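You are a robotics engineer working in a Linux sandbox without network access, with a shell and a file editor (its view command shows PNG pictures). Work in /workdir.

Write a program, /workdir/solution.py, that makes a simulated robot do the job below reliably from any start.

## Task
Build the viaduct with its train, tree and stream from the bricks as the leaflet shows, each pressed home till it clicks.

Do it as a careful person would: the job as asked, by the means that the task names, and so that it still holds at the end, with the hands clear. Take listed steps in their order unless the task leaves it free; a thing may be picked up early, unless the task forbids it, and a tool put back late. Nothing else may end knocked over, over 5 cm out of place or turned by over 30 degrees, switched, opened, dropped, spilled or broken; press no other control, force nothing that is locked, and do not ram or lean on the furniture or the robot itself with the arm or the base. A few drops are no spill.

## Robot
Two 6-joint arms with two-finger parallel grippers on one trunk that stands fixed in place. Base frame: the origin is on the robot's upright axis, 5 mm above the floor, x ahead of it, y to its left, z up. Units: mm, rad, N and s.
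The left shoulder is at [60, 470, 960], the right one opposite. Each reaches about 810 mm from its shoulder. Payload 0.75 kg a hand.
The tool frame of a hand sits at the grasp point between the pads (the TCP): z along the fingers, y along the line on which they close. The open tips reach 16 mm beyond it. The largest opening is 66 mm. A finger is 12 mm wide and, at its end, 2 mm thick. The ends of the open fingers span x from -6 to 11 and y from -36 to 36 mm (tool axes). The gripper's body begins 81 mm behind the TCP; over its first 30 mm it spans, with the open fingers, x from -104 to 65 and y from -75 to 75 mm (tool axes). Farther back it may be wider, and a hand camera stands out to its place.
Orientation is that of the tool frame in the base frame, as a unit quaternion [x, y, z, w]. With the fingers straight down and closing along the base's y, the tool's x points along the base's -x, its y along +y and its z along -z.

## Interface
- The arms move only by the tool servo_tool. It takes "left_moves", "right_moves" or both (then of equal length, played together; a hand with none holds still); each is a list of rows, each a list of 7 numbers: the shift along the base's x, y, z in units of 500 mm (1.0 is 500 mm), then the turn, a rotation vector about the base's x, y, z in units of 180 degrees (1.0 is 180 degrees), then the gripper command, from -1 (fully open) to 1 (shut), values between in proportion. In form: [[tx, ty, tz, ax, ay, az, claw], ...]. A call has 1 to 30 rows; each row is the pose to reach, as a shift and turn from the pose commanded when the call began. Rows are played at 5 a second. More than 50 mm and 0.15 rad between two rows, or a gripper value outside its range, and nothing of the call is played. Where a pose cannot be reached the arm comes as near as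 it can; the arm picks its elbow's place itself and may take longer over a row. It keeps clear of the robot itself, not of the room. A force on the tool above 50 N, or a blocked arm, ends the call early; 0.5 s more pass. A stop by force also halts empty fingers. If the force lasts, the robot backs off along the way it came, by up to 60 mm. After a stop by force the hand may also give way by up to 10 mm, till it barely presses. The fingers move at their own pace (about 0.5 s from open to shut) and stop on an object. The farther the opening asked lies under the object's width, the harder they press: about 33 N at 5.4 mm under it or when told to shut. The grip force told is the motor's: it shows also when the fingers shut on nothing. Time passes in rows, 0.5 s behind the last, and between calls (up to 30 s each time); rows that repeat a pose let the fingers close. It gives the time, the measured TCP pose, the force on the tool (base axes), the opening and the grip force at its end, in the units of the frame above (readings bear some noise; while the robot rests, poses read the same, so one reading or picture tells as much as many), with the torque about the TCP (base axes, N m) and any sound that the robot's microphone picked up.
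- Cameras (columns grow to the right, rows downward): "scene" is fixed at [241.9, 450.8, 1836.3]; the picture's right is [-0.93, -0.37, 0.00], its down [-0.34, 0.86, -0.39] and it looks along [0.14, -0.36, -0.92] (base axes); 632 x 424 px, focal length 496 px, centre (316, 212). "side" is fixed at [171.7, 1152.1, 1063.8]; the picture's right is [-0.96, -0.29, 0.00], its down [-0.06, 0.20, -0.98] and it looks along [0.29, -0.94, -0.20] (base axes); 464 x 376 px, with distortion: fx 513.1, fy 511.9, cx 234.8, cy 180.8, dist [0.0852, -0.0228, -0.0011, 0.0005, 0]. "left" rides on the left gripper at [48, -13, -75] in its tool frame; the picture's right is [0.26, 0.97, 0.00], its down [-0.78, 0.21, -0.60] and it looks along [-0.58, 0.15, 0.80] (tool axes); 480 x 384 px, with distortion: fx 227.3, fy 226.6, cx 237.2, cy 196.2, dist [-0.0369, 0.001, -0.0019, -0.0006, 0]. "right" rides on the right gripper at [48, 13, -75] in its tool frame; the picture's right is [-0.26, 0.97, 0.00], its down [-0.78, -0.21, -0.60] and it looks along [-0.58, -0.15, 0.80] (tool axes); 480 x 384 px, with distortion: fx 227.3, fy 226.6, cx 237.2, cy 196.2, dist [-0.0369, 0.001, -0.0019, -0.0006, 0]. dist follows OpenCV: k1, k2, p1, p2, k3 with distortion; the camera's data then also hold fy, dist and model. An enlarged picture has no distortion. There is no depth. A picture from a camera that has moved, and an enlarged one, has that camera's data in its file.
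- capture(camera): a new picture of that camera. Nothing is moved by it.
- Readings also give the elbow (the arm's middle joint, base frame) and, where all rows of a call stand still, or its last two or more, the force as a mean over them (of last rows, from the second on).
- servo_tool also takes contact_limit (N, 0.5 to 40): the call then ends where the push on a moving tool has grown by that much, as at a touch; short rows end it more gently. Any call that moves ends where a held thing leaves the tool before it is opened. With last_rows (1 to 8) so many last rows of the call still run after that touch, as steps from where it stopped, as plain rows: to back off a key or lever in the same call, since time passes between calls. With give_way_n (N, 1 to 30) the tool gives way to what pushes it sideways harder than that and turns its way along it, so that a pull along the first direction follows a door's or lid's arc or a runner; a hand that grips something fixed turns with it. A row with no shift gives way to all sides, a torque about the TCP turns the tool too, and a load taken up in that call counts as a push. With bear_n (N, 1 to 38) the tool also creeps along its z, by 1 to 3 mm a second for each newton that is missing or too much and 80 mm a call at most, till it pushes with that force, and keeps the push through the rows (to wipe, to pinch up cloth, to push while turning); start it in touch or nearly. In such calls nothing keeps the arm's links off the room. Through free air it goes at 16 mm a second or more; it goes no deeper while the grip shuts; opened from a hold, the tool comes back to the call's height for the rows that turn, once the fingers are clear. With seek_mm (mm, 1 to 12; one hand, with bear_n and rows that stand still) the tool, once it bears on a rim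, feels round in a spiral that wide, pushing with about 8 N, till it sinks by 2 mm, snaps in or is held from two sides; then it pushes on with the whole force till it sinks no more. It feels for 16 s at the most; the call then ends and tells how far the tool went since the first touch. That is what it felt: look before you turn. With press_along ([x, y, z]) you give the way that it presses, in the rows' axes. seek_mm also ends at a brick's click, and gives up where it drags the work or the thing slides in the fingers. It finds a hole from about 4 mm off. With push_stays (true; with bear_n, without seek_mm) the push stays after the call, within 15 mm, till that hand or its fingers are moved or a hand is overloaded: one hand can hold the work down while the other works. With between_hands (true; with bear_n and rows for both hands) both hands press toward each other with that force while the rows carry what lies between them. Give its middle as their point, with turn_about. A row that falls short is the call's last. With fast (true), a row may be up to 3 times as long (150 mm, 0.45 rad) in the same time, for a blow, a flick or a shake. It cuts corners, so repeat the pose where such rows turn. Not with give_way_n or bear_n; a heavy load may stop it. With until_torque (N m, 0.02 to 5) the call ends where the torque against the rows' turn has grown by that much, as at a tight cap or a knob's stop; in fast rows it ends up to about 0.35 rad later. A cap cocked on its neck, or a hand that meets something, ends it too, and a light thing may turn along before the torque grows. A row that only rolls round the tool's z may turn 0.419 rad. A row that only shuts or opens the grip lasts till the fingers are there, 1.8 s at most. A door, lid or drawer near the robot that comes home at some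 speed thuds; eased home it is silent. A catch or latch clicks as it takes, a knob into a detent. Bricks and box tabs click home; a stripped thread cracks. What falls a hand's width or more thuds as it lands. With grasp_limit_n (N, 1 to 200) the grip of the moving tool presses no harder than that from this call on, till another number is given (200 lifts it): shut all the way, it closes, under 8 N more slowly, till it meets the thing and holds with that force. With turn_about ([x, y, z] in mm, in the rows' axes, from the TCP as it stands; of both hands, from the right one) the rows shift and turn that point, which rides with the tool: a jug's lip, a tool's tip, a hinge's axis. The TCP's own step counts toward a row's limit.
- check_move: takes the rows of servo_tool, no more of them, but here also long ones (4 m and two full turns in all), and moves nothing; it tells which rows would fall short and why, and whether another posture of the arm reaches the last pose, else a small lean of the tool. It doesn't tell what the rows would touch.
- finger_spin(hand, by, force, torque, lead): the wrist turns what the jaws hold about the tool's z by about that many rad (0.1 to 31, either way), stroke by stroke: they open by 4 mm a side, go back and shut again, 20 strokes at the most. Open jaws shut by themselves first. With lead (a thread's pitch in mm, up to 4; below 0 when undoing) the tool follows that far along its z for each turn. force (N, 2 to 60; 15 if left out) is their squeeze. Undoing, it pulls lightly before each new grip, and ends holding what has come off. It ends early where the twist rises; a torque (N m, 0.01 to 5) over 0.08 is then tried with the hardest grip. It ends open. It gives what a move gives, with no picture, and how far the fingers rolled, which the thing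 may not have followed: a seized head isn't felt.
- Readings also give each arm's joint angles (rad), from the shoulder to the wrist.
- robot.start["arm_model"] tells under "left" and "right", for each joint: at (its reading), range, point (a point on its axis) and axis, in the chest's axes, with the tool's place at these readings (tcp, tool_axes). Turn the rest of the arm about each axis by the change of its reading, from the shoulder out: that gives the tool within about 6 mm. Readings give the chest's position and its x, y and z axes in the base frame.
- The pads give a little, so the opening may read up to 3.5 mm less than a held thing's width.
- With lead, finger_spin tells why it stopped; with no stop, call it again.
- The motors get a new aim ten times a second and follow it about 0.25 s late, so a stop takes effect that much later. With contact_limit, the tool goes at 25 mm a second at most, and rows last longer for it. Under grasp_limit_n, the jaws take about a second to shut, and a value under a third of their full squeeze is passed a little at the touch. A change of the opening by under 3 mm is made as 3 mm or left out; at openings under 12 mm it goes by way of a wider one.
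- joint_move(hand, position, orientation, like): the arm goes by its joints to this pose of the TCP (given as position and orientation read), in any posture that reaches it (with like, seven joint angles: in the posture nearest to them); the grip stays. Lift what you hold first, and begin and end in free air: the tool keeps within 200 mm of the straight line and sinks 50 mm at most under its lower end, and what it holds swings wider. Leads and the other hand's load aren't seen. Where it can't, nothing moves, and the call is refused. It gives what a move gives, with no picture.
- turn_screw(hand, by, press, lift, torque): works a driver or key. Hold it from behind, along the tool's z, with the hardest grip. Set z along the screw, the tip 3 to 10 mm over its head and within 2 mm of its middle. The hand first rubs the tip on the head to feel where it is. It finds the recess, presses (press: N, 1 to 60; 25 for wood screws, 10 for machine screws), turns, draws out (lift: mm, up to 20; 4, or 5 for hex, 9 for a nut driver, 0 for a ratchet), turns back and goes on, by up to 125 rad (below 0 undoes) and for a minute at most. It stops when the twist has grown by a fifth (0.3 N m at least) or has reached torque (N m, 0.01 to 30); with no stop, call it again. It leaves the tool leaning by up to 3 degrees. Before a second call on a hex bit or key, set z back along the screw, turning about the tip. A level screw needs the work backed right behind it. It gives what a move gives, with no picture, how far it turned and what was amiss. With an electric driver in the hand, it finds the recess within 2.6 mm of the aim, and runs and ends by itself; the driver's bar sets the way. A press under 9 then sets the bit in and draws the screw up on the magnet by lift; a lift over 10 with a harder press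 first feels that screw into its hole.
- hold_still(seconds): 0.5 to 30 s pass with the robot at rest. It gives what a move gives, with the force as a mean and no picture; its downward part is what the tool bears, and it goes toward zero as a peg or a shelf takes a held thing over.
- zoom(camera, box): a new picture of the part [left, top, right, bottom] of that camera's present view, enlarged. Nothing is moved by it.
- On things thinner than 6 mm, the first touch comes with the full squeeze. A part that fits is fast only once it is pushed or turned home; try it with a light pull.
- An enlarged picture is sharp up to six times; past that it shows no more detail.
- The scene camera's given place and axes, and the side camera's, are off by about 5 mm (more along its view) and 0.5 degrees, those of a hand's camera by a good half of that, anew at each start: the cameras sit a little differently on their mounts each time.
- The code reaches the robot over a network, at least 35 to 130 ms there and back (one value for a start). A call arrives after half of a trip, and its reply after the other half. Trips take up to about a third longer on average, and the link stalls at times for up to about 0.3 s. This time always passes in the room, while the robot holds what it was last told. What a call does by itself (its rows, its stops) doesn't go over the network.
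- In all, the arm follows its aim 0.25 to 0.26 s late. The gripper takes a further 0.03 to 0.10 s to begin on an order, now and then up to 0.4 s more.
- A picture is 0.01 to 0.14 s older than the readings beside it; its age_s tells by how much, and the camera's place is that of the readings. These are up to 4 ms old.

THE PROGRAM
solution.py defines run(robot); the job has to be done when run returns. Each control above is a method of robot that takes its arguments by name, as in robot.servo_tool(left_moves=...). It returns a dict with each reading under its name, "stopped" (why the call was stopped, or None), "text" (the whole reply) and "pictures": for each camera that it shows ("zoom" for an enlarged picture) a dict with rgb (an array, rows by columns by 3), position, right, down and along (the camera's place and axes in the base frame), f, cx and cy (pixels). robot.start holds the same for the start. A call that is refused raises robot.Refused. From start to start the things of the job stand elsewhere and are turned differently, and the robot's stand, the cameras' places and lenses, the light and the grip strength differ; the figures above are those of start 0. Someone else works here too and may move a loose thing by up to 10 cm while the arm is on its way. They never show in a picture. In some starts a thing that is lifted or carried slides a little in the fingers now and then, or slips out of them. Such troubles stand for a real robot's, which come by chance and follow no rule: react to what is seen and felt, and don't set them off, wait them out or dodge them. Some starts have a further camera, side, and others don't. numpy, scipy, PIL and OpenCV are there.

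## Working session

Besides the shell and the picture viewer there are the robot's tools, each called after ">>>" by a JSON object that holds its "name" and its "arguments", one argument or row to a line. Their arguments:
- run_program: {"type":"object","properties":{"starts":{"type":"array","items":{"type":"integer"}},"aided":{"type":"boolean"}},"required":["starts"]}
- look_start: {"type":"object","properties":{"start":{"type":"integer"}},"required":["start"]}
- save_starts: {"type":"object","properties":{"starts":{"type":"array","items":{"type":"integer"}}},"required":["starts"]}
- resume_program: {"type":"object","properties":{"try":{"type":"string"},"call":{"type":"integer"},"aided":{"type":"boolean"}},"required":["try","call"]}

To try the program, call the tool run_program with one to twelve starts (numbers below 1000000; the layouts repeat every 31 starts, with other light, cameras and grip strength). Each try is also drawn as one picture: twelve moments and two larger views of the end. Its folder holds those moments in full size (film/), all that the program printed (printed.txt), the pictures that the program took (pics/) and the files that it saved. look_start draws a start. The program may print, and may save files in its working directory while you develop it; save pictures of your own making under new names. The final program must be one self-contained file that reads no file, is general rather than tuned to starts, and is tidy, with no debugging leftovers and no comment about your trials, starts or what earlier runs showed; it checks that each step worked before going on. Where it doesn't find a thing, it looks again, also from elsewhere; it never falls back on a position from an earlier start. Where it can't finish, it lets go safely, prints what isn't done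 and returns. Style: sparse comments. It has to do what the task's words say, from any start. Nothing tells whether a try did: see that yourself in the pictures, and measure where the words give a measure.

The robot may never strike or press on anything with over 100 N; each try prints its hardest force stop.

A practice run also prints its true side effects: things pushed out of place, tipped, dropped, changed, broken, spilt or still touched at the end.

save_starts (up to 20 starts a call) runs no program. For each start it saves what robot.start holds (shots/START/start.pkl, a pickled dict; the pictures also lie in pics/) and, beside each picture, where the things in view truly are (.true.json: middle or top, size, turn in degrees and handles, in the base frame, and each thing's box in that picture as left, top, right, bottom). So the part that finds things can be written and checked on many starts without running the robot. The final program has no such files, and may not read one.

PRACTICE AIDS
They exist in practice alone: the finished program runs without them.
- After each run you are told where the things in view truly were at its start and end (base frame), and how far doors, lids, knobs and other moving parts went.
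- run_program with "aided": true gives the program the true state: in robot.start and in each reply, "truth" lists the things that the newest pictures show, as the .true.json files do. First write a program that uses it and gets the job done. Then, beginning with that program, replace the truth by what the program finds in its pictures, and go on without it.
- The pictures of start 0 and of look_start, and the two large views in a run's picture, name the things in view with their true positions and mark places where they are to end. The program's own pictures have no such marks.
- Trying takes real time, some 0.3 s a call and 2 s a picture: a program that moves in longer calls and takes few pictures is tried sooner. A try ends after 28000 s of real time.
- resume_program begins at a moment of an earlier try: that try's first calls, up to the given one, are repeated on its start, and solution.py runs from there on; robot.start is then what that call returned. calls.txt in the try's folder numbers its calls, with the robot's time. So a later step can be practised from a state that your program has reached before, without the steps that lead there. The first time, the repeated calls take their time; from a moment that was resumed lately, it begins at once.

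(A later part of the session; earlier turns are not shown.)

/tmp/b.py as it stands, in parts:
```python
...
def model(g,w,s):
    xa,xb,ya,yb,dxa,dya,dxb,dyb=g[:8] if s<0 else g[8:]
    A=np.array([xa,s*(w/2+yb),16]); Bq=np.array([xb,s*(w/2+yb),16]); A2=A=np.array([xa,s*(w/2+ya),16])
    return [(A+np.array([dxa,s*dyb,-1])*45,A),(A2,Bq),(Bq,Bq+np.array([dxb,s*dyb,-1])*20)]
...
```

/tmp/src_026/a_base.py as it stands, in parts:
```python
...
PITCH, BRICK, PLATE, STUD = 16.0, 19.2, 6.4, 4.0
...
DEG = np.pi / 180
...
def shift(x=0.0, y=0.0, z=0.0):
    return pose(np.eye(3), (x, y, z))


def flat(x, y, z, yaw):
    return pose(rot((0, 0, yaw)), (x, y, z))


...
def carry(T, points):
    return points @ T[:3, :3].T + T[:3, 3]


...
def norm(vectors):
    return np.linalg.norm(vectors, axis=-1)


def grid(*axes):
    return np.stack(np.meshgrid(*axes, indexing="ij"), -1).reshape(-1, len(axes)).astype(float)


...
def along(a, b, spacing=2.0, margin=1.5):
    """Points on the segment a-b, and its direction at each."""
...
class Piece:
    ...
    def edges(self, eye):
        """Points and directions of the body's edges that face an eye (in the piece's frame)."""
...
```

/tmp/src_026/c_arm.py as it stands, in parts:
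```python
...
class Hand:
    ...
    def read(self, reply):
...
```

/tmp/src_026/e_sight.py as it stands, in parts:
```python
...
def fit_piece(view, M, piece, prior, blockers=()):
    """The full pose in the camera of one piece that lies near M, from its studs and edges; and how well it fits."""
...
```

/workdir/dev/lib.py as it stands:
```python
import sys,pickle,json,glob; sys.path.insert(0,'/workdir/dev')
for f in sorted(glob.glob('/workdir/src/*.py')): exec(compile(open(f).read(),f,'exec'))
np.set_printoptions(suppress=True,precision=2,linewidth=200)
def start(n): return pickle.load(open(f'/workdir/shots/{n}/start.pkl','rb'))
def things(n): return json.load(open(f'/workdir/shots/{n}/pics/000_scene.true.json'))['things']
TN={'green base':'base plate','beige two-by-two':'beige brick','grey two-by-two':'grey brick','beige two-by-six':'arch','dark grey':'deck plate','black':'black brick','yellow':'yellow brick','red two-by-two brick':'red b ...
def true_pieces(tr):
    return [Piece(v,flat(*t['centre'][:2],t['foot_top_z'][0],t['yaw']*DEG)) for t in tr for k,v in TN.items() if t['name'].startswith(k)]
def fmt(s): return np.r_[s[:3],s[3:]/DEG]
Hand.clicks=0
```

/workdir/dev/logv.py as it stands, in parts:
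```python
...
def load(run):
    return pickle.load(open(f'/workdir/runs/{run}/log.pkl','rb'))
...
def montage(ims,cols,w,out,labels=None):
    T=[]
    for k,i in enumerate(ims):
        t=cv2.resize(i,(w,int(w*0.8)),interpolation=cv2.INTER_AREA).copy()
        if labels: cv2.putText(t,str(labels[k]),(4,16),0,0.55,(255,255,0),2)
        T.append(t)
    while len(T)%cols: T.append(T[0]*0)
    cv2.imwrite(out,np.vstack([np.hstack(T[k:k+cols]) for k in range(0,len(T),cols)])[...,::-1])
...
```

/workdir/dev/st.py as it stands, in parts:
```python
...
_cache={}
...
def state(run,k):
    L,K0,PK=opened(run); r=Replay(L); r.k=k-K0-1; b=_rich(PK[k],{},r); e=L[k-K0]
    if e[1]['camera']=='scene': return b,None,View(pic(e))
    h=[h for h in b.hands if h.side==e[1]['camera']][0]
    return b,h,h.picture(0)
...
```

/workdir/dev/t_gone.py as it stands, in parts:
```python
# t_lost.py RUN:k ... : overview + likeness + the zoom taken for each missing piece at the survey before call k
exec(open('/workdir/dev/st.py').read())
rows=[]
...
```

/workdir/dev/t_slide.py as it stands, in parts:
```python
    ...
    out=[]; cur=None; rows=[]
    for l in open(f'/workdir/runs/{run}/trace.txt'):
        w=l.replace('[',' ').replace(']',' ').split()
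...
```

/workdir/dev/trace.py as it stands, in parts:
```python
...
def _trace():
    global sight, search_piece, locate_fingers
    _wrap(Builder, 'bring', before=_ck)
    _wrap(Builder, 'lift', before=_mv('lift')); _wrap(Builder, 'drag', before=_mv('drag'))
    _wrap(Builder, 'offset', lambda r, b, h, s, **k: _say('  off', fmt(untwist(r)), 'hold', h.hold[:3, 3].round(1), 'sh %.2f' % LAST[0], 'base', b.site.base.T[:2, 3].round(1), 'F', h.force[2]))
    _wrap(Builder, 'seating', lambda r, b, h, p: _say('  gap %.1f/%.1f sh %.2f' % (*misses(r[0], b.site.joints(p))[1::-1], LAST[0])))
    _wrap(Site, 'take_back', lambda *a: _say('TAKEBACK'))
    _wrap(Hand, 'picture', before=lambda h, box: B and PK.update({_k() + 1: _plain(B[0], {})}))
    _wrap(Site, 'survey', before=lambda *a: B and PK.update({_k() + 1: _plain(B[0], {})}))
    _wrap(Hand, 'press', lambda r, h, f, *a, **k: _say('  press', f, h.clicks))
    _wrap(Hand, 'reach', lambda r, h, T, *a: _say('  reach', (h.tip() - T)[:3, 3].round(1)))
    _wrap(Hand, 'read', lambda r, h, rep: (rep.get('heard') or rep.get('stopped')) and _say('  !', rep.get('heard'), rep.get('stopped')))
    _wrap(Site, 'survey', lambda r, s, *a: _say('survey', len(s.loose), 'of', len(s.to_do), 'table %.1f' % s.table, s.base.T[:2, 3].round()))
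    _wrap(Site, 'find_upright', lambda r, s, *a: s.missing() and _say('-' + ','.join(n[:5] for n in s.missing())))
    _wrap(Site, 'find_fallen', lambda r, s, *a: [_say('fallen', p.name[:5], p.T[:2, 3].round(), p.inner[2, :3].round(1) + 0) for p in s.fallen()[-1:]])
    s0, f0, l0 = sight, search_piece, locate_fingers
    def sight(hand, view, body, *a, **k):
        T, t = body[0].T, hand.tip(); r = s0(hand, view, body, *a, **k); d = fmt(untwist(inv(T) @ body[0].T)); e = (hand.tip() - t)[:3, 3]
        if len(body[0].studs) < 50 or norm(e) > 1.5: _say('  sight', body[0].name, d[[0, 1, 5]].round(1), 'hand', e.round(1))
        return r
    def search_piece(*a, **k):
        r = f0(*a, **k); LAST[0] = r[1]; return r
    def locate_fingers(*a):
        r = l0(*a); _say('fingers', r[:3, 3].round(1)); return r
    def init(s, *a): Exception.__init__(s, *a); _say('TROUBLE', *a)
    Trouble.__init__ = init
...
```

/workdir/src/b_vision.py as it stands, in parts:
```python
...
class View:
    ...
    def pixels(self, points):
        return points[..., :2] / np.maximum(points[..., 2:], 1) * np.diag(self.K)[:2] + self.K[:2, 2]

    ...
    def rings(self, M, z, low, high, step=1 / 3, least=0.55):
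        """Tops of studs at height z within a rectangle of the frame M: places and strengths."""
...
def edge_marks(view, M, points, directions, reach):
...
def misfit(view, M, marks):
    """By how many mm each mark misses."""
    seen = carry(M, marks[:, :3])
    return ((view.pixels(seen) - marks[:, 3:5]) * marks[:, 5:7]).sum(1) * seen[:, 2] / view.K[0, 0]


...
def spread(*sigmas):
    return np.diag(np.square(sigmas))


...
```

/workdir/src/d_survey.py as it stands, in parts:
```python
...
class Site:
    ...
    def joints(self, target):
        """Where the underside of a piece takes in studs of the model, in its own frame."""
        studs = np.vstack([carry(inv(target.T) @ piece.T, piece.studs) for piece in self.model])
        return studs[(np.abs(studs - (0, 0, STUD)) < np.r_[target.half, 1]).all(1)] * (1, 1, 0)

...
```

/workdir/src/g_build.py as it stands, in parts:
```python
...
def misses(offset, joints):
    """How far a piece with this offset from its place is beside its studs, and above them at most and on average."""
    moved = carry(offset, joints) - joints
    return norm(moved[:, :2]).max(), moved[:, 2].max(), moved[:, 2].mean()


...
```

```bash
cd /workdir && cat src/e_sight.py; sed -n '78,200p' src/b_vision.py
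```

```text
# ---------------------------------------------------------------- close looks

def in_sight(view, camera, studs, blockers, margin=1.0):
    rim = rims(studs)
    seen = view.shows(carry(inv(camera), rim)).all(1)
    for piece in blockers:
        seen[seen] = ~piece.hides(camera[:3, 3], rim[seen], margin).any(1)
    return seen


def lattice_offset(studs, rings, strengths):
    """The small turn and shift that lays most of the studs on rings."""
    middle = studs.mean(0) * (1, 1, 0)
    step = 1.2 / max(norm((studs - middle)[:, :2]).max(), PITCH / 2)
    i, j = np.nonzero(np.abs(studs[:, None, 2] - rings[:, 2]) < 1)
    bins, best = np.arange(-12.5, 13), (0, np.eye(4))
    nearness = 1 - 0.01 * norm(grid(bins[1:] - 0.5, bins[1:] - 0.5)).reshape(25, 25)
    for yaw in np.arange(-7, 8) * step:
        turn = shift(*middle) @ flat(0, 0, 0, yaw) @ shift(*-middle)
        votes = np.histogram2d(*(rings[j] - carry(turn, studs[i])).T[:2], bins, weights=strengths[j])[0]
        votes = cv2.GaussianBlur(votes, (0, 0), 1.3, borderType=cv2.BORDER_CONSTANT) * nearness * (1 - 0.2 * abs(yaw))
        if votes.max() > best[0]:
            best = votes.max(), shift(*np.array(np.unravel_index(votes.argmax(), votes.shape)) - 12) @ turn
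    return best[1]


def open_studs(body):
    """The studs of a group of pieces that no piece covers, in the frame of the first."""
    studs = np.vstack([carry(piece.T, piece.studs) for piece in body])
    covered = np.any([piece.distance(studs + (0, 0, 1)) < 0 for piece in body], 0)
    return carry(inv(body[0].T), studs[~covered])


def sight(hand, view, body, others, leap=1):
    """Finds a rigid group of pieces, up to so many studs off, in a picture; corrects it and the hand's errors."""
    frame = body[0].T
    M, H = hand.expect(frame)
    studs, underside = open_studs(body), carry(frame, piece_points(body[0]))
    leaning = body[0].name != "base plate" and any(other.distance(underside).min() < 1.5 for other in others)

    def visible(offset):
        for piece in body:
            piece.T = frame @ offset @ piece.seat
        return in_sight(view, hand.camera(), carry(frame @ offset, studs), body + others)

    def rings_round(offset, points, margin):
        levels = [points[np.abs(points[:, 2] - z) < 0.5] for z in np.unique(points[:, 2].round(1))]
        found = [view.rings(M @ offset, p[0, 2], p.min(0)[:2] - margin, p.max(0)[:2] + margin) for p in levels]
        if sum(len(strengths) for _, strengths in found) < 2:
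            raise Trouble(f"no studs where the {body[0].name} should be")
        return tuple(np.concatenate(part) for part in zip(*found))

    def score(offset):
        met, seen = cKDTree(rings).query(carry(offset, studs))[0] < 2.5, visible(offset)
        return np.sum(met * (0.5 + seen) - 0.5 * seen) - np.sqrt(met.sum()) * min(norm(offset[:2, 3]) / 40, 0.4)

    try:
        expected = studs[visible(np.eye(4))]
        rings, strengths = rings_round(np.eye(4), expected, 44 if leap else 16)
        offset, steps = lattice_offset(expected, rings, strengths), np.arange(-leap - 1, leap + 2) * PITCH
        options = [offset @ shift(*step) for step in grid(steps, steps)]
        offset = max(options, key=score) if leap else min(options, key=lambda T: norm(carry(T, expected) - expected).sum())
        six = untwist(offset)
        prior = H @ hand.doubt @ H.T + spread(1.5, 1.5, 0.1, 0.001, 0.001, 0.03) + leaning * spread(4, 4, 6, 0.2, 0.2, 0.1)
        if six @ inv(prior) @ six > 14:
            prior += spread(20, 20, 0, 0, 0, 0.3)
        for reach in (3.5, 1.0):
            expected = studs[visible(twist(six))]
            rings = rings_round(twist(six), expected, 12)[0]
            distance, nearest = cKDTree(rings).query(expected)
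            met = distance < reach
            if met.sum() < max(min(3, len(studs)), 0.45 * len(expected)) or norm(offset[:2, 3]) > 1.7 * PITCH:
                raise Trouble(f"the {body[0].name} is not where it was")
            marks = stud_marks(expected[met], view.pixels(carry(M @ twist(six), rings[nearest[met]])))
            six, covariance = fit_pose(view, M, marks, prior, six)
        hand.learn(H, prior, six, covariance)
        found = hand.camera() @ M @ twist(six)
        frame = found if leaning else flat(*found[:2, 3], frame[2, 3], yaw_of(found))
        return M @ twist(six)
    finally:
        for piece in body:
            piece.T = frame @ piece.seat


def fit_piece(view, M, piece, prior, blockers=()):
    """The full pose in the camera of one piece that lies near M, from its studs and edges; and how well it fits."""
    rings, strengths = view.rings(M, piece.top, -piece.half - 14, piece.half + 14, least=0.5)
    studs = piece.studs[in_sight(view, piece.T @ inv(M), carry(piece.T, piece.studs), blockers)]
    marks, six, clearness = np.zeros((0, 8)), np.zeros(6), np.zeros(0)
    if len(rings) and len(studs):
        slides = grid(np.arange(-7, 7.1), np.arange(-7, 7.1), [0])
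        distance, nearest = cKDTree(rings).query(studs + slides[:, None])
        best = (strengths[nearest] ** 2 * np.exp(-(distance / 2.5) ** 2)).sum(1).argmax()
        met = distance[best] < 3.5
        marks = stud_marks(studs[met], view.pixels(carry(M, rings[nearest[best, met]])))
        six = fit_pose(view, M, marks, prior)[0]
        clearness = np.tile(strengths[nearest[best, met]], 2) / (2 * len(studs))
    eye = inv(M @ twist(six))[:3, 3]
    points, directions = piece.edges(eye)
    seen = view.shows(carry(M @ twist(six), points))
    for stud in piece.studs:
        seen &= ~blocked(eye, points, stud - (5, 5, STUD), stud + (5, 5, 0.3))
    for other in blockers:
        seen &= ~other.hides(carry(piece.T, eye), carry(piece.T, points))
    for reach in (2.0, 1.0, 0.6):
        edges = edge_marks(view, M @ twist(six), points[seen], directions[seen], reach)
        six = fit_pose(view, M, np.r_[marks, edges], prior, six, (4, 2, 1.5))[0]
    M = M @ twist(six)
    on_studs, on_edges = (np.exp(-(misfit(view, M, part) / 0.35) ** 2) for part in (marks, edges))
    return M, (on_studs @ clearness + on_edges.sum() / max(seen.sum(), 10)) / 2


def search_piece(view, M, piece, prior, changes, blockers=()):
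    """Like fit_piece; where that fits badly, it also starts from poses changed by the given twists."""
    fit = fit_piece(view, M, piece, prior, blockers)
    if fit[1] < GOOD_FIT or norm((fit[0] - M)[:3, 3]) > 1:
        other = max((fit_piece(view, M @ change, piece, prior, blockers) for change in changes), key=lambda f: f[1])
        other = fit_piece(view, other[0], piece, prior, blockers)
        if other[1] > fit[1] + 0.03:
            return other
    return fit


def measure_hold(hand, view):
    """How the held piece lies in the fingers, and how well that fits the picture."""
    view, piece, hold = copy(view), hand.held, hand.hold
    view.clear = np.ones_like(view.clear)
    axes = np.kron(np.eye(2), hold[:3, :3])
    prior = axes.T @ spread(1, 0.7, 1, 0.03, 0.05, 0.1 if piece.kind.shape == "round" else 0.02) @ axes
    changes = [inv(hold) @ twist((0, 0, z, 0, lean, 0)) @ hold for z, lean in grid((-3, 0, 3), np.arange(-2, 3) * 0.13)]
    M, quality = search_piece(view, inv(hand.mount) @ hold, piece, prior, changes)
    return hand.mount @ M, quality


def sight_all(hand, views, site):
    """Learns the hand's errors from the pattern of the pieces, however large those errors are."""
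    middle, view, level = shift(*hand.tip()[:2, 3], site.table), views[0], site.table + BRICK - 2
    M, H = hand.expect(middle)
    prior = H @ hand.doubt @ H.T + spread(1, 1, 0.3, 0.003, 0.003, 0.005)
    for each in views:
        each.T = hand.camera()
    rings, strengths = gather_rings(views, level)
    pixels, tree = view.pixels(carry(inv(view.T), rings)), cKDTree(rings)
    groups = [carry(inv(middle) @ piece.T, piece.studs) for piece in site.model + site.loose]
    studs, counts = np.vstack(groups), np.concatenate([np.full(len(group), len(group)) for group in groups])

    def grown(piece, T):
        """How well all pieces fit if this one is what appears at T; and the fit."""
        seen, fit, seed = inv(view.T) @ T @ inv(piece.T) @ middle, (None,), (piece.T - middle)[:3, 3]
        for radius in (norm(piece.half), 90, 160, 400, 400):
            miss, nearest = tree.query(view.on_plane(inv(view.T), view.pixels(carry(seen, studs)), level))
            met = (miss < 5) & (norm((studs - seed)[:, :2]) < radius)
            marks = stud_marks(studs[met], pixels[nearest[met]], 0.7 * counts[met] ** 0.5)
            fit = fit_pose(view, M, marks, prior, fit[0], (20, 4, 2))
            seen = M @ twist(fit[0])
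        return (1 - miss[met] / 5) @ counts[met] ** -0.5, fit

    clusters = sorted(clusters_of(rings, strengths, view.T[:3, 3], 0.16), key=lambda c: -c.strengths.sum())
    score, fit = max((grown(piece, T) for cluster in clusters[:6] for piece in site.loose
                      for T in cluster.placements(piece, site.table)
                      if norm((T - piece.T)[:3, 3]) < 90 and T[:2, 0] @ piece.T[:2, 0] > np.cos(16 * DEG)),
                     key=lambda result: result[0], default=(0, None))
    if score < 9:
        raise Trouble(f"the {hand.side} camera does not recognise the pieces")
    hand.learn(H, prior, *fit)



def sample(image, pixels):
    at = np.asarray(pixels, np.float32).reshape(-1, 2)
    parts = [cv2.remap(image, at[None, k:k + 30000], None, cv2.INTER_LINEAR)[0]
             for k in range(0, len(at), 30000)]
    values = np.concatenate(parts) if parts else np.zeros(0)
    return values.reshape(np.shape(pixels)[:-1] + image.shape[2:])


def vertex(before, at, after):
    return (after - before) / (2 * (2 * at - before - after) + 1e-9)


def rims(studs):
    return studs[:, None] + STUD_RADII[0] * np.array([[1, 0, 0], [-1, 0, 0], [0, 1, 0], [0, -1, 0]])


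def ring_score(image, step):
    """How well the edges round each pixel run along the two circles of a stud's top."""
    image = cv2.GaussianBlur(image, (0, 0), 0.7)
    gx = cv2.Sobel(image, cv2.CV_32F, 1, 0, scale=1 / (8 * step))
    gy = cv2.Sobel(image, cv2.CV_32F, 0, 1, scale=1 / (8 * step))
    xx, yy, xy = (cv2.transform(a * b, np.ones((1, 3))) for a, b in ((gx, gx), (gy, gy), (gx, gy)))
    size = np.sqrt(xx + yy + 1e-6)
    scale = size * (size / 2 + cv2.GaussianBlur(size, (0, 0), 2 / step) / 2 + 0.02)
    y, x = np.mgrid[-int(6 / step):int(6 / step) + 1, -int(6 / step):int(6 / step) + 1] * step
    weight = sum(np.exp(-0.5 * ((np.hypot(x, y) - r) / 0.3) ** 2) / r for r in STUD_RADII)
    kernel = weight / weight.sum() * np.exp(2j * np.arctan2(y, x))
    return (cv2.filter2D((xx - yy) / scale, -1, kernel.real.copy())
            + cv2.filter2D(2 * xy / scale, -1, kernel.imag.copy()))


def normals_of(view, M, points, directions):
    pixels = view.pixels(carry(M, points))
    ahead = view.pixels(carry(M, points + 0.1 * directions)) - pixels
    return pixels, ahead[:, ::-1] * (-1, 1) / (norm(ahead)[:, None] + 1e-12)


def stud_marks(studs, pixels, sigma=0.08):
    """Marks are rows of: point of the model, pixel, normal, spread in mm."""
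    each = np.ones(len(studs))
    return np.vstack([np.c_[studs, pixels, np.outer(each, normal), each * sigma] for normal in np.eye(2)])


def edge_marks(view, M, points, directions, reach):
    if not len(points):
        return np.zeros((0, 8))
    pixels, normals = normals_of(view, M, points, directions)
    per_mm = view.K[0, 0] / np.median(carry(M, points)[:, 2])
    offsets, strength = view.edge_near(pixels, normals, max(2.0, round(reach * per_mm)))
    marks = np.c_[points, pixels + offsets[:, None] * normals, normals, np.full(len(points), 0.2)]
    return marks[strength > 0.03]


def misfit(view, M, marks):
    """By how many mm each mark misses."""
    seen = carry(M, marks[:, :3])
    return ((view.pixels(seen) - marks[:, 3:5]) * marks[:, 5:7]).sum(1) * seen[:, 2] / view.K[0, 0]


def fit_pose(view, M, marks, prior, start=None, widths=(20, 8, 4, 2.5, 2.5, 2.5)):
    """The twist that brings a model at M onto its marks, given its prior covariance; and its covariance."""
    six = np.zeros(6) if start is None else start.copy()
    known = inv(prior)
    for width in widths:
        miss = misfit(view, M @ twist(six), marks)
        J = np.array([misfit(view, M @ twist(six + d), marks) - miss for d in np.eye(6) * 1e-4]).T * 1e4
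        weight = 1 / (marks[:, 7] ** 2 + (miss / width) ** 2)
        covariance = inv(known + J.T * weight @ J)
        six -= covariance @ (known @ six + J.T @ (weight * miss))
    return six, covariance


def spread(*sigmas):
    return np.diag(np.square(sigmas))


def finger_outline(opening):
    """Points and directions of the fingers' outline in the tip frame, the fingers to their left."""
    lines = []
    for side in (-1, 1):
        y = opening / 2
        corners = np.array([[9.65, y + 13.38, -25], [4.95, y + 1.43, 0], [4.95, y - 0.15, 0],
                            [-4.95, y - 0.15, 0], [-11.97, y + 1.79, -20]]) * (1, side, 1)
        for a, b in ((0, 1), (2, 3), (3, 4)):
            points, directions = along(corners[a], corners[b], norm(corners[a] - corners[b]) / 12)
            lines.append((points, directions * side))
    return tuple(np.vstack(part) for part in zip(*lines))


def locate_fingers(view, mount, opening, share):
    """The camera's true pose in the tip frame, from the outline of the fingers, of which this share must fit."""
    points, directions = finger_outline(opening)
    M, best = inv(mount), np.zeros(3)
    grey = view.rgb.max(2).astype(np.float32) ** 0.5
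    for step, count in ((2.0, 9), (0.6, 4)):
        normals = normals_of(view, M @ shift(*best), points, directions)[1] * 2 * step
        blurred = cv2.GaussianBlur(grey, (0, 0), 1.5 * step)
        shifts = best + grid(*[np.arange(-count, count + 1) * step] * 3)
        pixels = view.pixels(carry(M, points + shifts[:, None]))
        contrast = sample(blurred, pixels + normals) - sample(blurred, pixels - normals)
        best = shifts[np.minimum(contrast, 4).mean(1).argmax()]
    six = np.r_[best, 0, 0, 0]
    for reach in (1.2, 0.6):
        marks = edge_marks(view, M @ twist(six), points, directions, reach)
        six = fit_pose(view, M, marks, spread(6, 6, 6, 0.002, 0.002, 0.002), six, (4, 2, 1, 0.5))[0]
    M = M @ twist(six)
    if np.sum(np.abs(misfit(view, M, marks)) < 0.25) < share * len(points):
        raise Trouble("the fingers do not stand out")
    return inv(M)


def mask_fingers(view, mount, opening):
    for side in (-1, 1):
        corners = [(sign * (5.5 + widening * back), side * (opening / 2 + out + leaning * back), -back)
                   for back in (-0.5, 62) for sign in (-1, 1)
                   for out, leaning, widening in ((-0.5, 0.09, 0.36 if sign < 0 else 0.2), (2, 0.55, 0.2))]
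        pixels = view.pixels(carry(inv(mount), np.array(corners)))
        cv2.fillConvexPoly(view.clear, cv2.convexHull(pixels.round().astype(np.int32)), 0)
```

View /workdir/pics/m.png

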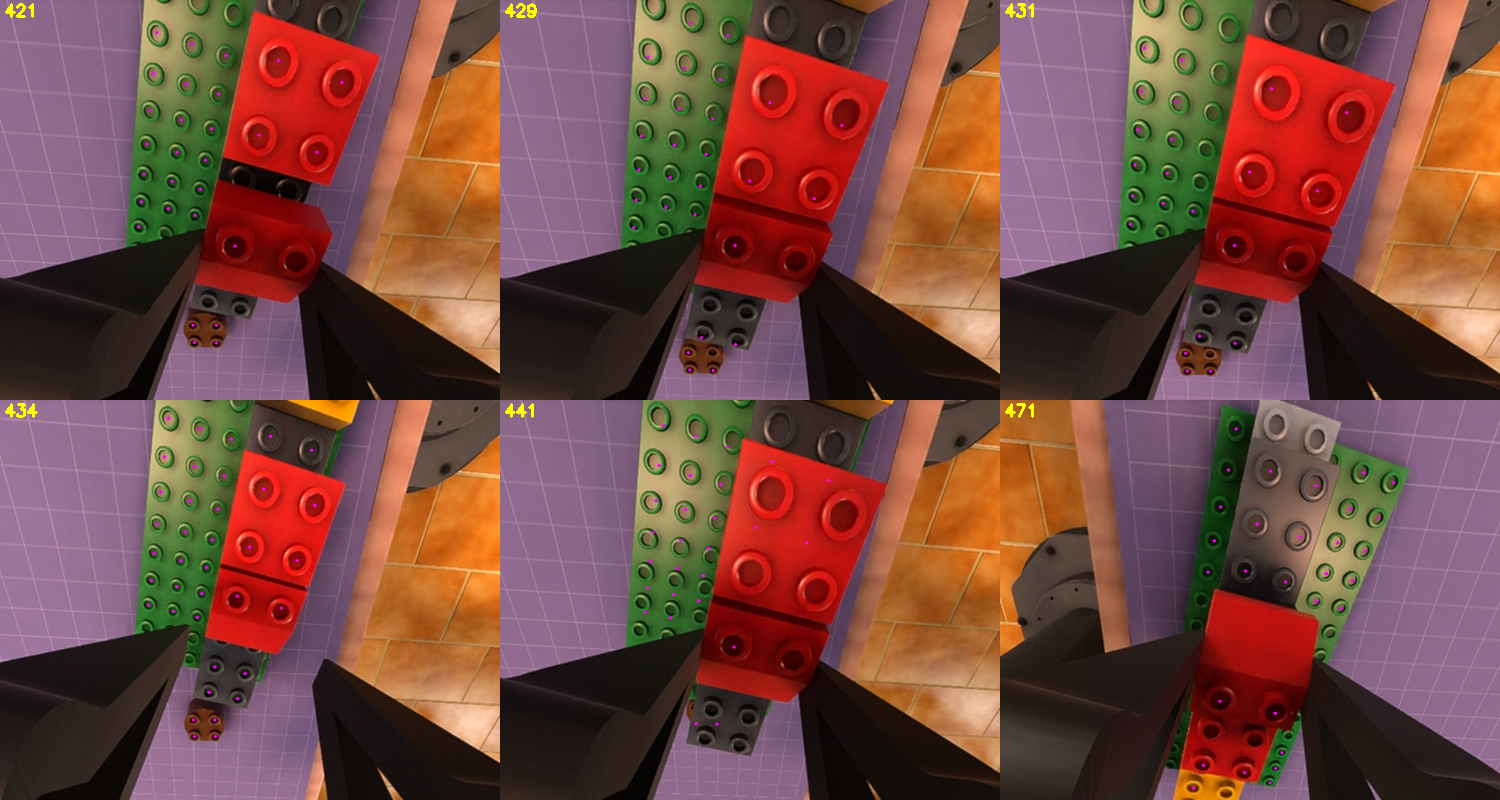

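```bash
cd /workdir && python3 - <<'EOF'
exec(open('dev/st.py').read())
L=load('027_start99')
for k in list(range(425,446))+list(range(475,490))+list(range(521,531)):
    e=L[k]; r=e[2]
    if e[0]=='zoom' and e[1]['camera']=='left':
        d={t['name']:t for t in r.get('truth',[])}
        a,b=d.get('red two-by-two brick'),d.get('red two-by-two sloped brick')
        if a and b: print(k,'red z',a['centre'][2],'tilt',a['tilt'],'| slope',carry(inv(flat(*a['centre'],71*DEG)),np.array(b['centre'])),b['tilt'],b['foot_top_z'])
    elif e[0]!='zoom' and e[0]!='capture': print('   ',k,len(e[1].get('left_moves',[])),r['left_position'],r['left_contact_force'],r['left_gripper_width'],r.get('heard'))
EOF
for s in 96 97 98 100 101 102 103 104; do echo $s; awk '/lift.*place red slope/{f=1} f&&/==/{exit} f' runs/027_start$s/trace.txt | tail -n +5 | grep -v reach | sed 's/hold.*F/F/' | tail -6 | cut -d' ' -f2- | tr -s ' ' | tr '\n' ' '; echo; done
```

```text
425 red z 843.0 tilt 0 | slope [34.78  0.34  8.  ] 2 [838.0, 863.0]
    426 5 [385.4, 243.8, 861.8] [0.7, 0.3, 7.8] 30.4 None
427 red z 843.0 tilt 0 | slope [31.95 -0.63  5.  ] 2 [835.0, 860.0]
    428 5 [384.0, 242.7, 860.6] [0.1, 0.0, 3.5] 30.4 None
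429 red z 843.0 tilt 0 | slope [32.57  0.64  4.  ] 3 [834.0, 859.0]
    430 6 [383.2, 243.3, 858.1] [0.7, -0.1, -0.9] 30.4 None
431 red z 843.0 tilt 0 | slope [32.57  0.64  1.  ] 3 [831.0, 856.0]
    432 1 [383.1, 243.1, 858.1] [1.8, -1.9, -1.4] 40.3 None
    433 3 [382.8, 242.8, 897.4] [1.0, -1.2, -4.1] 40.3 None
434 red z 843.0 tilt 0 | slope [32.57  0.64  1.  ] 3 [831.0, 856.0]
    435 3 [381.0, 239.8, 899.0] [-3.4, 3.2, 0.1] 46.5 None
436 red z 843.0 tilt 0 | slope [32.57  0.64  1.  ] 3 [831.0, 856.0]
    437 4 [383.1, 242.9, 860.0] [0.6, -0.5, 2.7] 46.5 None
    438 1 [383.2, 242.9, 859.9] [0.3, -0.4, 6.3] 30.4 None
    439 3 [382.4, 242.4, 896.7] [1.2, -0.4, -6.0] 30.4 None
    440 5 [383.7, 247.3, 891.9] [0.4, -0.1, 0.0] 30.4 None
441 red z 873.0 tilt 5 | slope [32.24  1.58  3.  ] 2 [864.0, 888.0]
    442 3 [383.1, 247.3, 928.8] [1.1, -1.0, -5.0] 30.4 None
    443 0 [379.4, 249.5, 932.6] [-0.9, 1.2, -3.6] 30.4 None
    444 5 [382.8, 242.5, 890.5] [0.1, -0.3, 0.8] 30.4 None
    445 3 [383.3, 243.0, 861.4] [0.1, -0.2, 2.1] 30.4 None
475 red z 843.0 tilt 0 | slope [34.78  0.34  8.  ] 2 [839.0, 863.0]
    476 5 [378.9, 233.3, 859.9] [-0.2, -1.2, 4.4] 30.4 None
477 red z 843.0 tilt 0 | slope [32.57  0.64  3.  ] 2 [834.0, 859.0]
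    478 6 [377.2, 233.5, 856.9] [-1.7, 1.0, -2.5] 30.4 None
479 red z 843.0 tilt 0 | slope [32.24  1.58  0.  ] 1 [831.0, 856.0]
    480 1 [377.1, 233.5, 856.9] [0.2, -0.2, -1.6] 40.3 None
    481 3 [376.3, 232.9, 896.2] [0.4, -0.3, -3.1] 40.3 None
482 red z 843.0 tilt 0 | slope [32.24  1.58  0.  ] 1 [831.0, 856.0]
    483 26 [377.0, 236.7, 900.3] [4.5, -2.3, -1.7] 46.5 None
484 red z 843.0 tilt 0 | slope [32.24  1.58  0.  ] 1 [831.0, 856.0]
    485 4 [381.1, 240.5, 857.3] [0.5, -0.5, 2.6] 46.5 None
    486 1 [381.2, 240.5, 857.2] [0.6, -0.3, 5.3] 30.4 None
    487 3 [381.1, 241.1, 893.7] [1.0, -0.3, -5.5] 30.4 None
    488 5 [380.4, 244.6, 889.5] [1.4, 0.1, 0.2] 30.4 None
489 red z 873.0 tilt 6 | slope [32.24  1.58  3.  ] 4 [863.0, 889.0]
521 red z 843.0 tilt 1 | slope [37.    0.05 11.  ] 2 [842.0, 866.0]
    522 5 [377.5, 237.7, 865.2] [0.7, -0.1, 2.8] 30.4 None
523 red z 843.0 tilt 1 | slope [33.51  0.96  8.  ] 2 [839.0, 864.0]
    524 5 [377.6, 237.1, 860.0] [-0.5, 1.1, 4.9] 30.4 None
525 red z 843.0 tilt 1 | slope [32.57  0.64  3.  ] 2 [834.0, 858.0]
    526 6 [376.0, 238.2, 857.1] [-1.2, 1.3, -3.7] 30.4 None
527 red z 843.0 tilt 1 | slope [32.57  0.64  1.  ] 1 [831.0, 856.0]
    528 1 [376.0, 238.2, 857.1] [0.5, -0.9, -2.0] 40.3 None
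    529 3 [376.5, 238.3, 895.4] [0.9, -1.4, -3.9] 40.3 None
530 red z 843.0 tilt 1 | slope [32.89 -0.31  0.  ] 1 [831.0, 855.0]
96
 press 18.8 0  off [-0.02 -0.06 0.36 0.42 -0.17 0.11] F -2.9  gap 1.4/1.6 sh 0.86  ! click None  press 18 1  gap 1.1/1.7 sh 0.80 
97
 press 18.8 0  off [-0.24 -0.08 -0.42 -0.12 -0.24 -0.05] F -2.0  gap 1.1/1.4 sh 0.90  ! click None  press 18 1  gap 2.6/1.9 sh 0.86 
98
 press 18.8 0  off [ 0.64 -0.16 1.18 -0.17 0.45 0.3 ] F 0.7  gap 1.4/0.4 sh 0.87  ! click None  press 18 1  gap 3.4/3.0 sh 0.75 
100
 press 18.8 0  off [-0.04 -0.46 -0.62 -0.46 -0.45 -0.01] F -3.0  gap 1.3/1.1 sh 0.94  ! click None  press 18 1  gap 0.8/0.9 sh 0.82 
101
 off [ 1.69 0.71 8.79 -0.33 0.85 0.12] F 2.0  off [ 0.27 -0.18 3.51 -0.86 1.24 0.96] F 4.0  off [ 0.14 -0.18 3.06 -0.49 0.49 1.46] F 4.3  ! click None  press 18.8 1  gap -1.0/0.6 sh 0.71 
102
 press 18.8 0  off [ 1.34 -0.12 0.06 -0.69 -1.22 -0.1 ] F -2.3  gap 1.4/1.0 sh 0.71  ! click None  press 18 1  gap 1.1/1.0 sh 0.72 
103
 press 18.8 0  off [ 1.2 -0.31 0.4 -0.75 -0.97 -0.3 ] F -2.5  gap 0.0/0.9 sh 0.77  ! click None  press 18 1  gap -0.3/0.8 sh 0.83 
104
 off [ 5.1 -0.17 10.07 0.13 0.44 0.22] F 1.4  off [ 1.91 -0.77 8.09 -0.04 0.18 -0.25] F 0.9  off [-0.02 -0.11 2.85 0.02 0.42 0.6 ] F 4.4  ! click None  press 18.8 1  gap 2.8/2.5 sh 0.91 
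```

```bash
cd /workdir && cat > dev/t_slope.py <<'EOF'
exec(open('/workdir/dev/st.py').read()); import re
name=sys.argv[1]; ims=[];lab=[]
for run in sys.argv[2:]:
    ks=[];on=0
    for l in open(f'/workdir/runs/{run}/trace.txt'):
        if ' lift ' in l: on='place '+name in l
        if on and ' gap ' in l: ks.append(int(l.split()[0][1:]))
    b,h,v=state(run,ks[-1]); s=b.site; p=s.model[-1]
    M=sight(h,v,s.model[:-1],s.loose+[p],0)@p.seat
    P,D=p.edges(inv(M)[:3,3]); c=v.pixels(carry(M,np.array([0,0,12.]))); S=4; A=np.array([[S,0,240-S*c[0]],[0,S,240-S*c[1]]])
    im=cv2.warpAffine(v.rgb,A,(480,480),flags=cv2.INTER_CUBIC)
    for u in v.pixels(carry(M,np.r_[P,p.studs])): cv2.circle(im,tuple(int(round(a)) for a in A@np.r_[u,1]),1,(0,255,255),-1)
    ims.append(im);lab.append(run[9:])
montage(ims,3,480,'/workdir/pics/m.png',lab)
EOF
python3 dev/t_slope.py "red slope" 027_start{96,97,98,101,103,104}
```

```text
(no output)
```

View /workdir/pics/m.png

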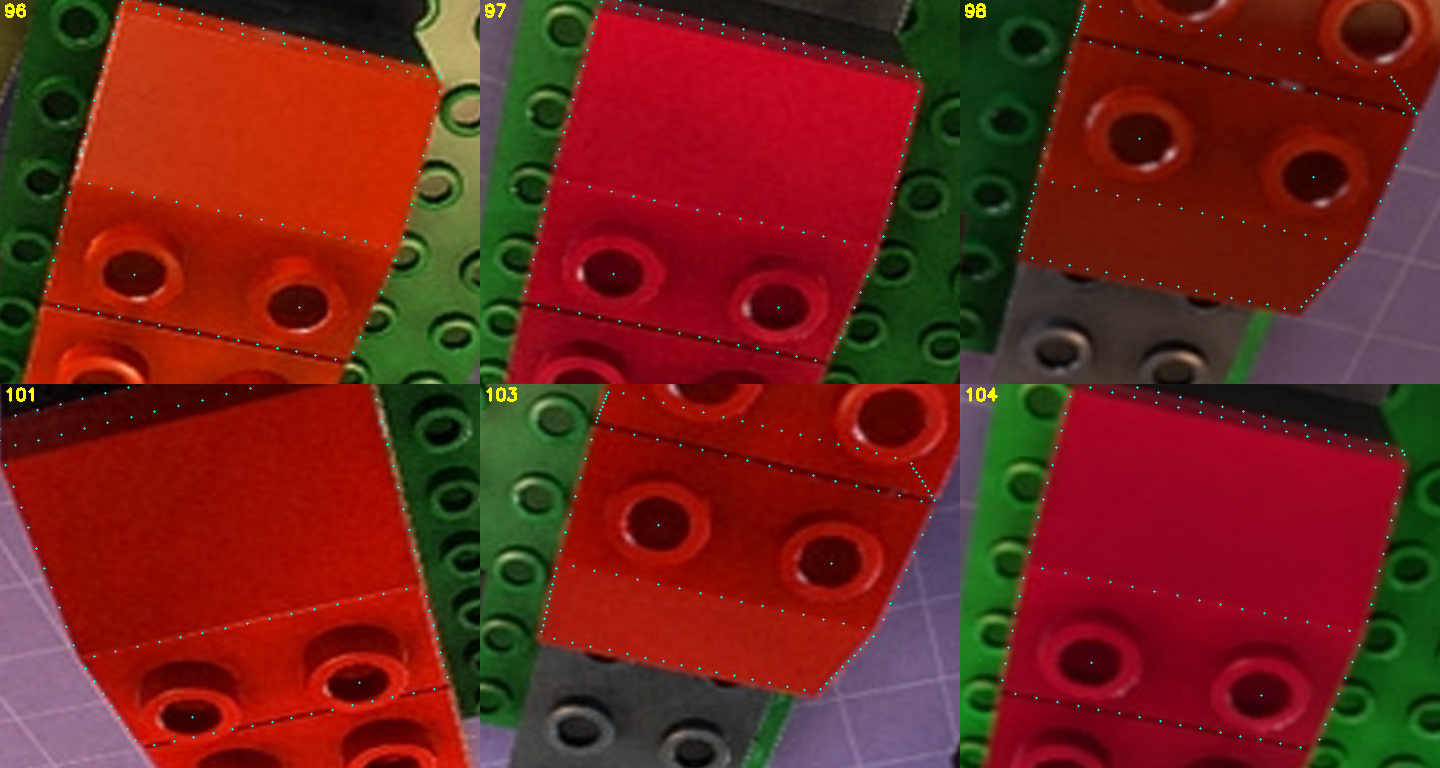

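```bash
cd /workdir && nproc; cat > dev/t_seat.py <<'EOF'
# per seating picture: aligned fit vs best displaced fit
exec(open('/workdir/dev/st.py').read()); import re
for run in sys.argv[1:]:
    T=open(f'/workdir/runs/{run}/trace.txt').read().split('\n')
    for i,l in enumerate(T):
        if ' gap ' not in l: continue
        k=int(l.split()[0][1:]); nxt=' '.join(T[i+1:i+4]); out='back' if 'TAKEBACK' in T[i+1] else 'done' if '==' in T[i+1] or 'END' in T[i+1] else 'click' if 'click' in nxt else 'silent'
        try:
            b,h,v=state(run,k); s=b.site; p=s.model[-1]; rest=s.model[:-1]
            M=sight(h,v,rest,s.loose+[p],0)@p.seat; p.T=s.base.T@p.seat
        except Exception as e: continue
        pr=spread(.3,.3,2,.03,.03,.01); f0=fit_piece(v,M,p,pr,rest); j=s.joints(p)
        f1=search_piece(v,M,p,pr,[shift(*c) for c in grid((-4,0,4),(-4,0,4),[STUD])],rest)
        print(run[:3]+run[9:],k,p.name.replace(' ','_')[:8],out,*('%.2f %.1f %.1f'%(f[1],*misses(inv(M)@f[0],j)[:2]) for f in (f0,f1)),flush=True)
EOF
ls -d runs/02[3467]_* | xargs -n1 basename | OMP_NUM_THREADS=1 timeout 570 xargs -P 4 -n 3 python3 dev/t_seat.py > /tmp/seat.txt; wc -l /tmp/seat.txt; awk '($9>2.0 && $10>2.3) || $8<0.6' /tmp/seat.txt
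```

```text
2
786 /tmp/seat.txt
02376 187 beige_br silent 0.35 1.5 -4.9 0.40 5.7 4.9
02376 218 beige_br silent 0.38 0.7 -1.7 0.42 5.4 6.4
02376 224 beige_br silent 0.52 1.1 6.2 0.52 1.1 6.2
02376 230 beige_br silent 0.35 0.8 -5.5 0.42 4.1 4.2
02376 242 beige_br silent 0.26 0.4 0.1 0.39 6.0 8.1
02376 273 beige_br silent 0.35 0.7 2.9 0.43 3.9 3.1
02376 285 beige_br silent 0.48 0.4 3.8 0.48 0.4 3.8
02376 297 beige_br silent 0.45 0.7 3.6 0.45 0.7 3.6
02376 309 beige_br silent 0.41 0.4 3.2 0.49 5.8 2.0
02381 303 arch silent 0.66 2.0 3.0 0.96 2.2 3.6
02381 309 arch silent 0.66 1.6 2.7 0.83 2.3 2.7
02381 315 arch back 0.64 2.1 3.1 0.89 2.3 4.1
02376 321 beige_br silent 0.37 0.4 3.8 0.46 5.9 1.9
02376 333 beige_br back 0.39 0.7 2.9 0.51 5.5 1.8
02368 529 brown_ro silent 0.45 0.3 -2.7 0.81 4.6 3.7
02384 581 lime_rou silent 0.41 1.7 3.7 0.56 5.4 10.0
02368 535 brown_ro silent 0.41 0.5 -3.9 0.77 4.3 3.7
02384 587 lime_rou silent 0.40 0.5 -2.5 0.53 5.7 10.3
02368 541 brown_ro silent 0.57 1.4 6.1 0.79 4.1 3.3
02384 593 lime_rou silent 0.35 1.1 -6.9 0.35 1.1 -6.9
02368 547 brown_ro silent 0.61 1.4 6.4 0.77 4.2 3.0
02384 599 lime_rou silent 0.32 0.3 -8.6 0.32 0.3 -8.6
02384 605 lime_rou silent 0.30 0.5 -7.4 0.37 6.2 1.6
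02368 553 brown_ro silent 0.62 1.5 6.1 0.85 4.2 3.1
02384 611 lime_rou done 0.32 0.3 -5.7 0.32 0.3 -5.7
02368 559 brown_ro back 0.60 1.4 6.1 0.78 4.0 3.2
02481 405 red_slop click 0.84 0.7 1.8 0.87 3.3 4.1
027103 443 red_slop click 0.73 0.9 0.3 0.76 2.9 2.8
027104 377 red_slop done 0.74 1.8 0.9 0.93 2.4 3.1
027107 388 red_slop done 0.78 1.9 1.4 0.83 2.7 2.8
027102 562 red_slop click 0.72 1.1 1.3 0.86 3.4 2.4
02799 434 red_slop back 0.73 1.3 0.7 0.83 2.2 3.1
02799 482 red_slop back 0.59 1.4 1.0 0.69 3.6 3.7
02799 530 red_slop back 0.58 1.4 1.1 0.73 3.0 4.6
```

```bash
cd /workdir && cat > dev/t_slope2.py <<'EOF'
exec(open('/workdir/dev/st.py').read())
cases=[]
for l in open('/tmp/seat.txt'):
    w=l.split()
    if w[2]=='red_slop' and w[3]=='done':
        run=w[0][:3]+'_start'+w[0][3:]; b,h,v=state(run,int(w[1])); _cache.clear(); s=b.site; p=s.model[-1]; rest=s.model[:-1]
        M=sight(h,v,rest,s.loose+[p],0)@p.seat; p.T=s.base.T@p.seat; cases.append((v,M,p,rest))
a=15.8
def res(v,M,P,Q,move):
    pts,D=along(P,Q,2,3); m=edge_marks(v,M,pts,D,1.2)
    if len(m)<5: return np.nan
    r0=np.median(misfit(v,M,m)); r1=np.median(misfit(v,M@shift(*move),m)); return r0/(r0-r1)
rows=[]
for v,M,p,rest in cases:
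    eye=inv(M)[:3,3]; r=v.rings(M,p.top,-p.half,p.half)[0]; d=[r[norm(r-s).argmin()]-s for s in p.studs] if len(r) else np.full((2,3),np.nan)
    rows.append([eye[0],eye[2],d[0][0],d[1][0],d[0][1],d[1][1],res(v,M,(-a,-a,19.2),(-a,a,19.2),(1,0,0)),res(v,M,(0,-a,19.2),(0,a,19.2),(1,0,0)),res(v,M,(a,-a,4.8),(a,a,4.8),(1,0,0)),res(v,M,(a,-a,0),(a,a,0),(1,0,0)),
       res(v,M,(-a,-a,19.2),(0,-a,19.2),(0,1,0)),res(v,M,(-a,a,19.2),(0,a,19.2),(0,1,0)),res(v,M,(a,-a,4.8),(0,-a,19.2),(0,1,0)),res(v,M,(a,a,4.8),(0,a,19.2),(0,1,0))])
rows=np.array(rows); print('eye x z | stud dx dx dy dy | back ridge lip foot | top y-,y+ | slant y-,y+')
for g in (rows[rows[:,0]>0],rows[rows[:,0]<0]): print(len(g)); print(np.nanpercentile(g,(20,50,80),0))
EOF
python3 dev/t_slope2.py
```

```text
eye x z | stud dx dx dy dy | back ridge lip foot | top y-,y+ | slant y-,y+
19
[[ 41.87 132.08  -0.1   -0.12  -0.03   0.05   0.19  -0.44  -0.47   0.01  -0.21  -0.28  -0.44  -0.21]
 [ 44.24 134.95  -0.06  -0.05   0.04   0.09   0.25  -0.21   0.04   0.06  -0.09  -0.16  -0.28   0.09]
 [ 48.47 138.13   0.05   0.02   0.12   0.14   0.31   0.19   0.31   0.09   0.27   0.11   0.01   0.25]]
7
[[-43.16 134.72  -0.03  -0.09  -0.21  -0.04   0.03  -0.19   0.42  -0.27  -0.35  -0.58  -0.38  -0.22]
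 [-41.4  137.59   0.03   0.01  -0.05   0.07   0.05  -0.06   0.43  -0.11   0.21  -0.4   -0.33   0.  ]
 [-40.07 138.93   0.23   0.12  -0.02   0.16   0.08   0.11   0.95   0.2    0.32  -0.3   -0.22   0.14]]
```

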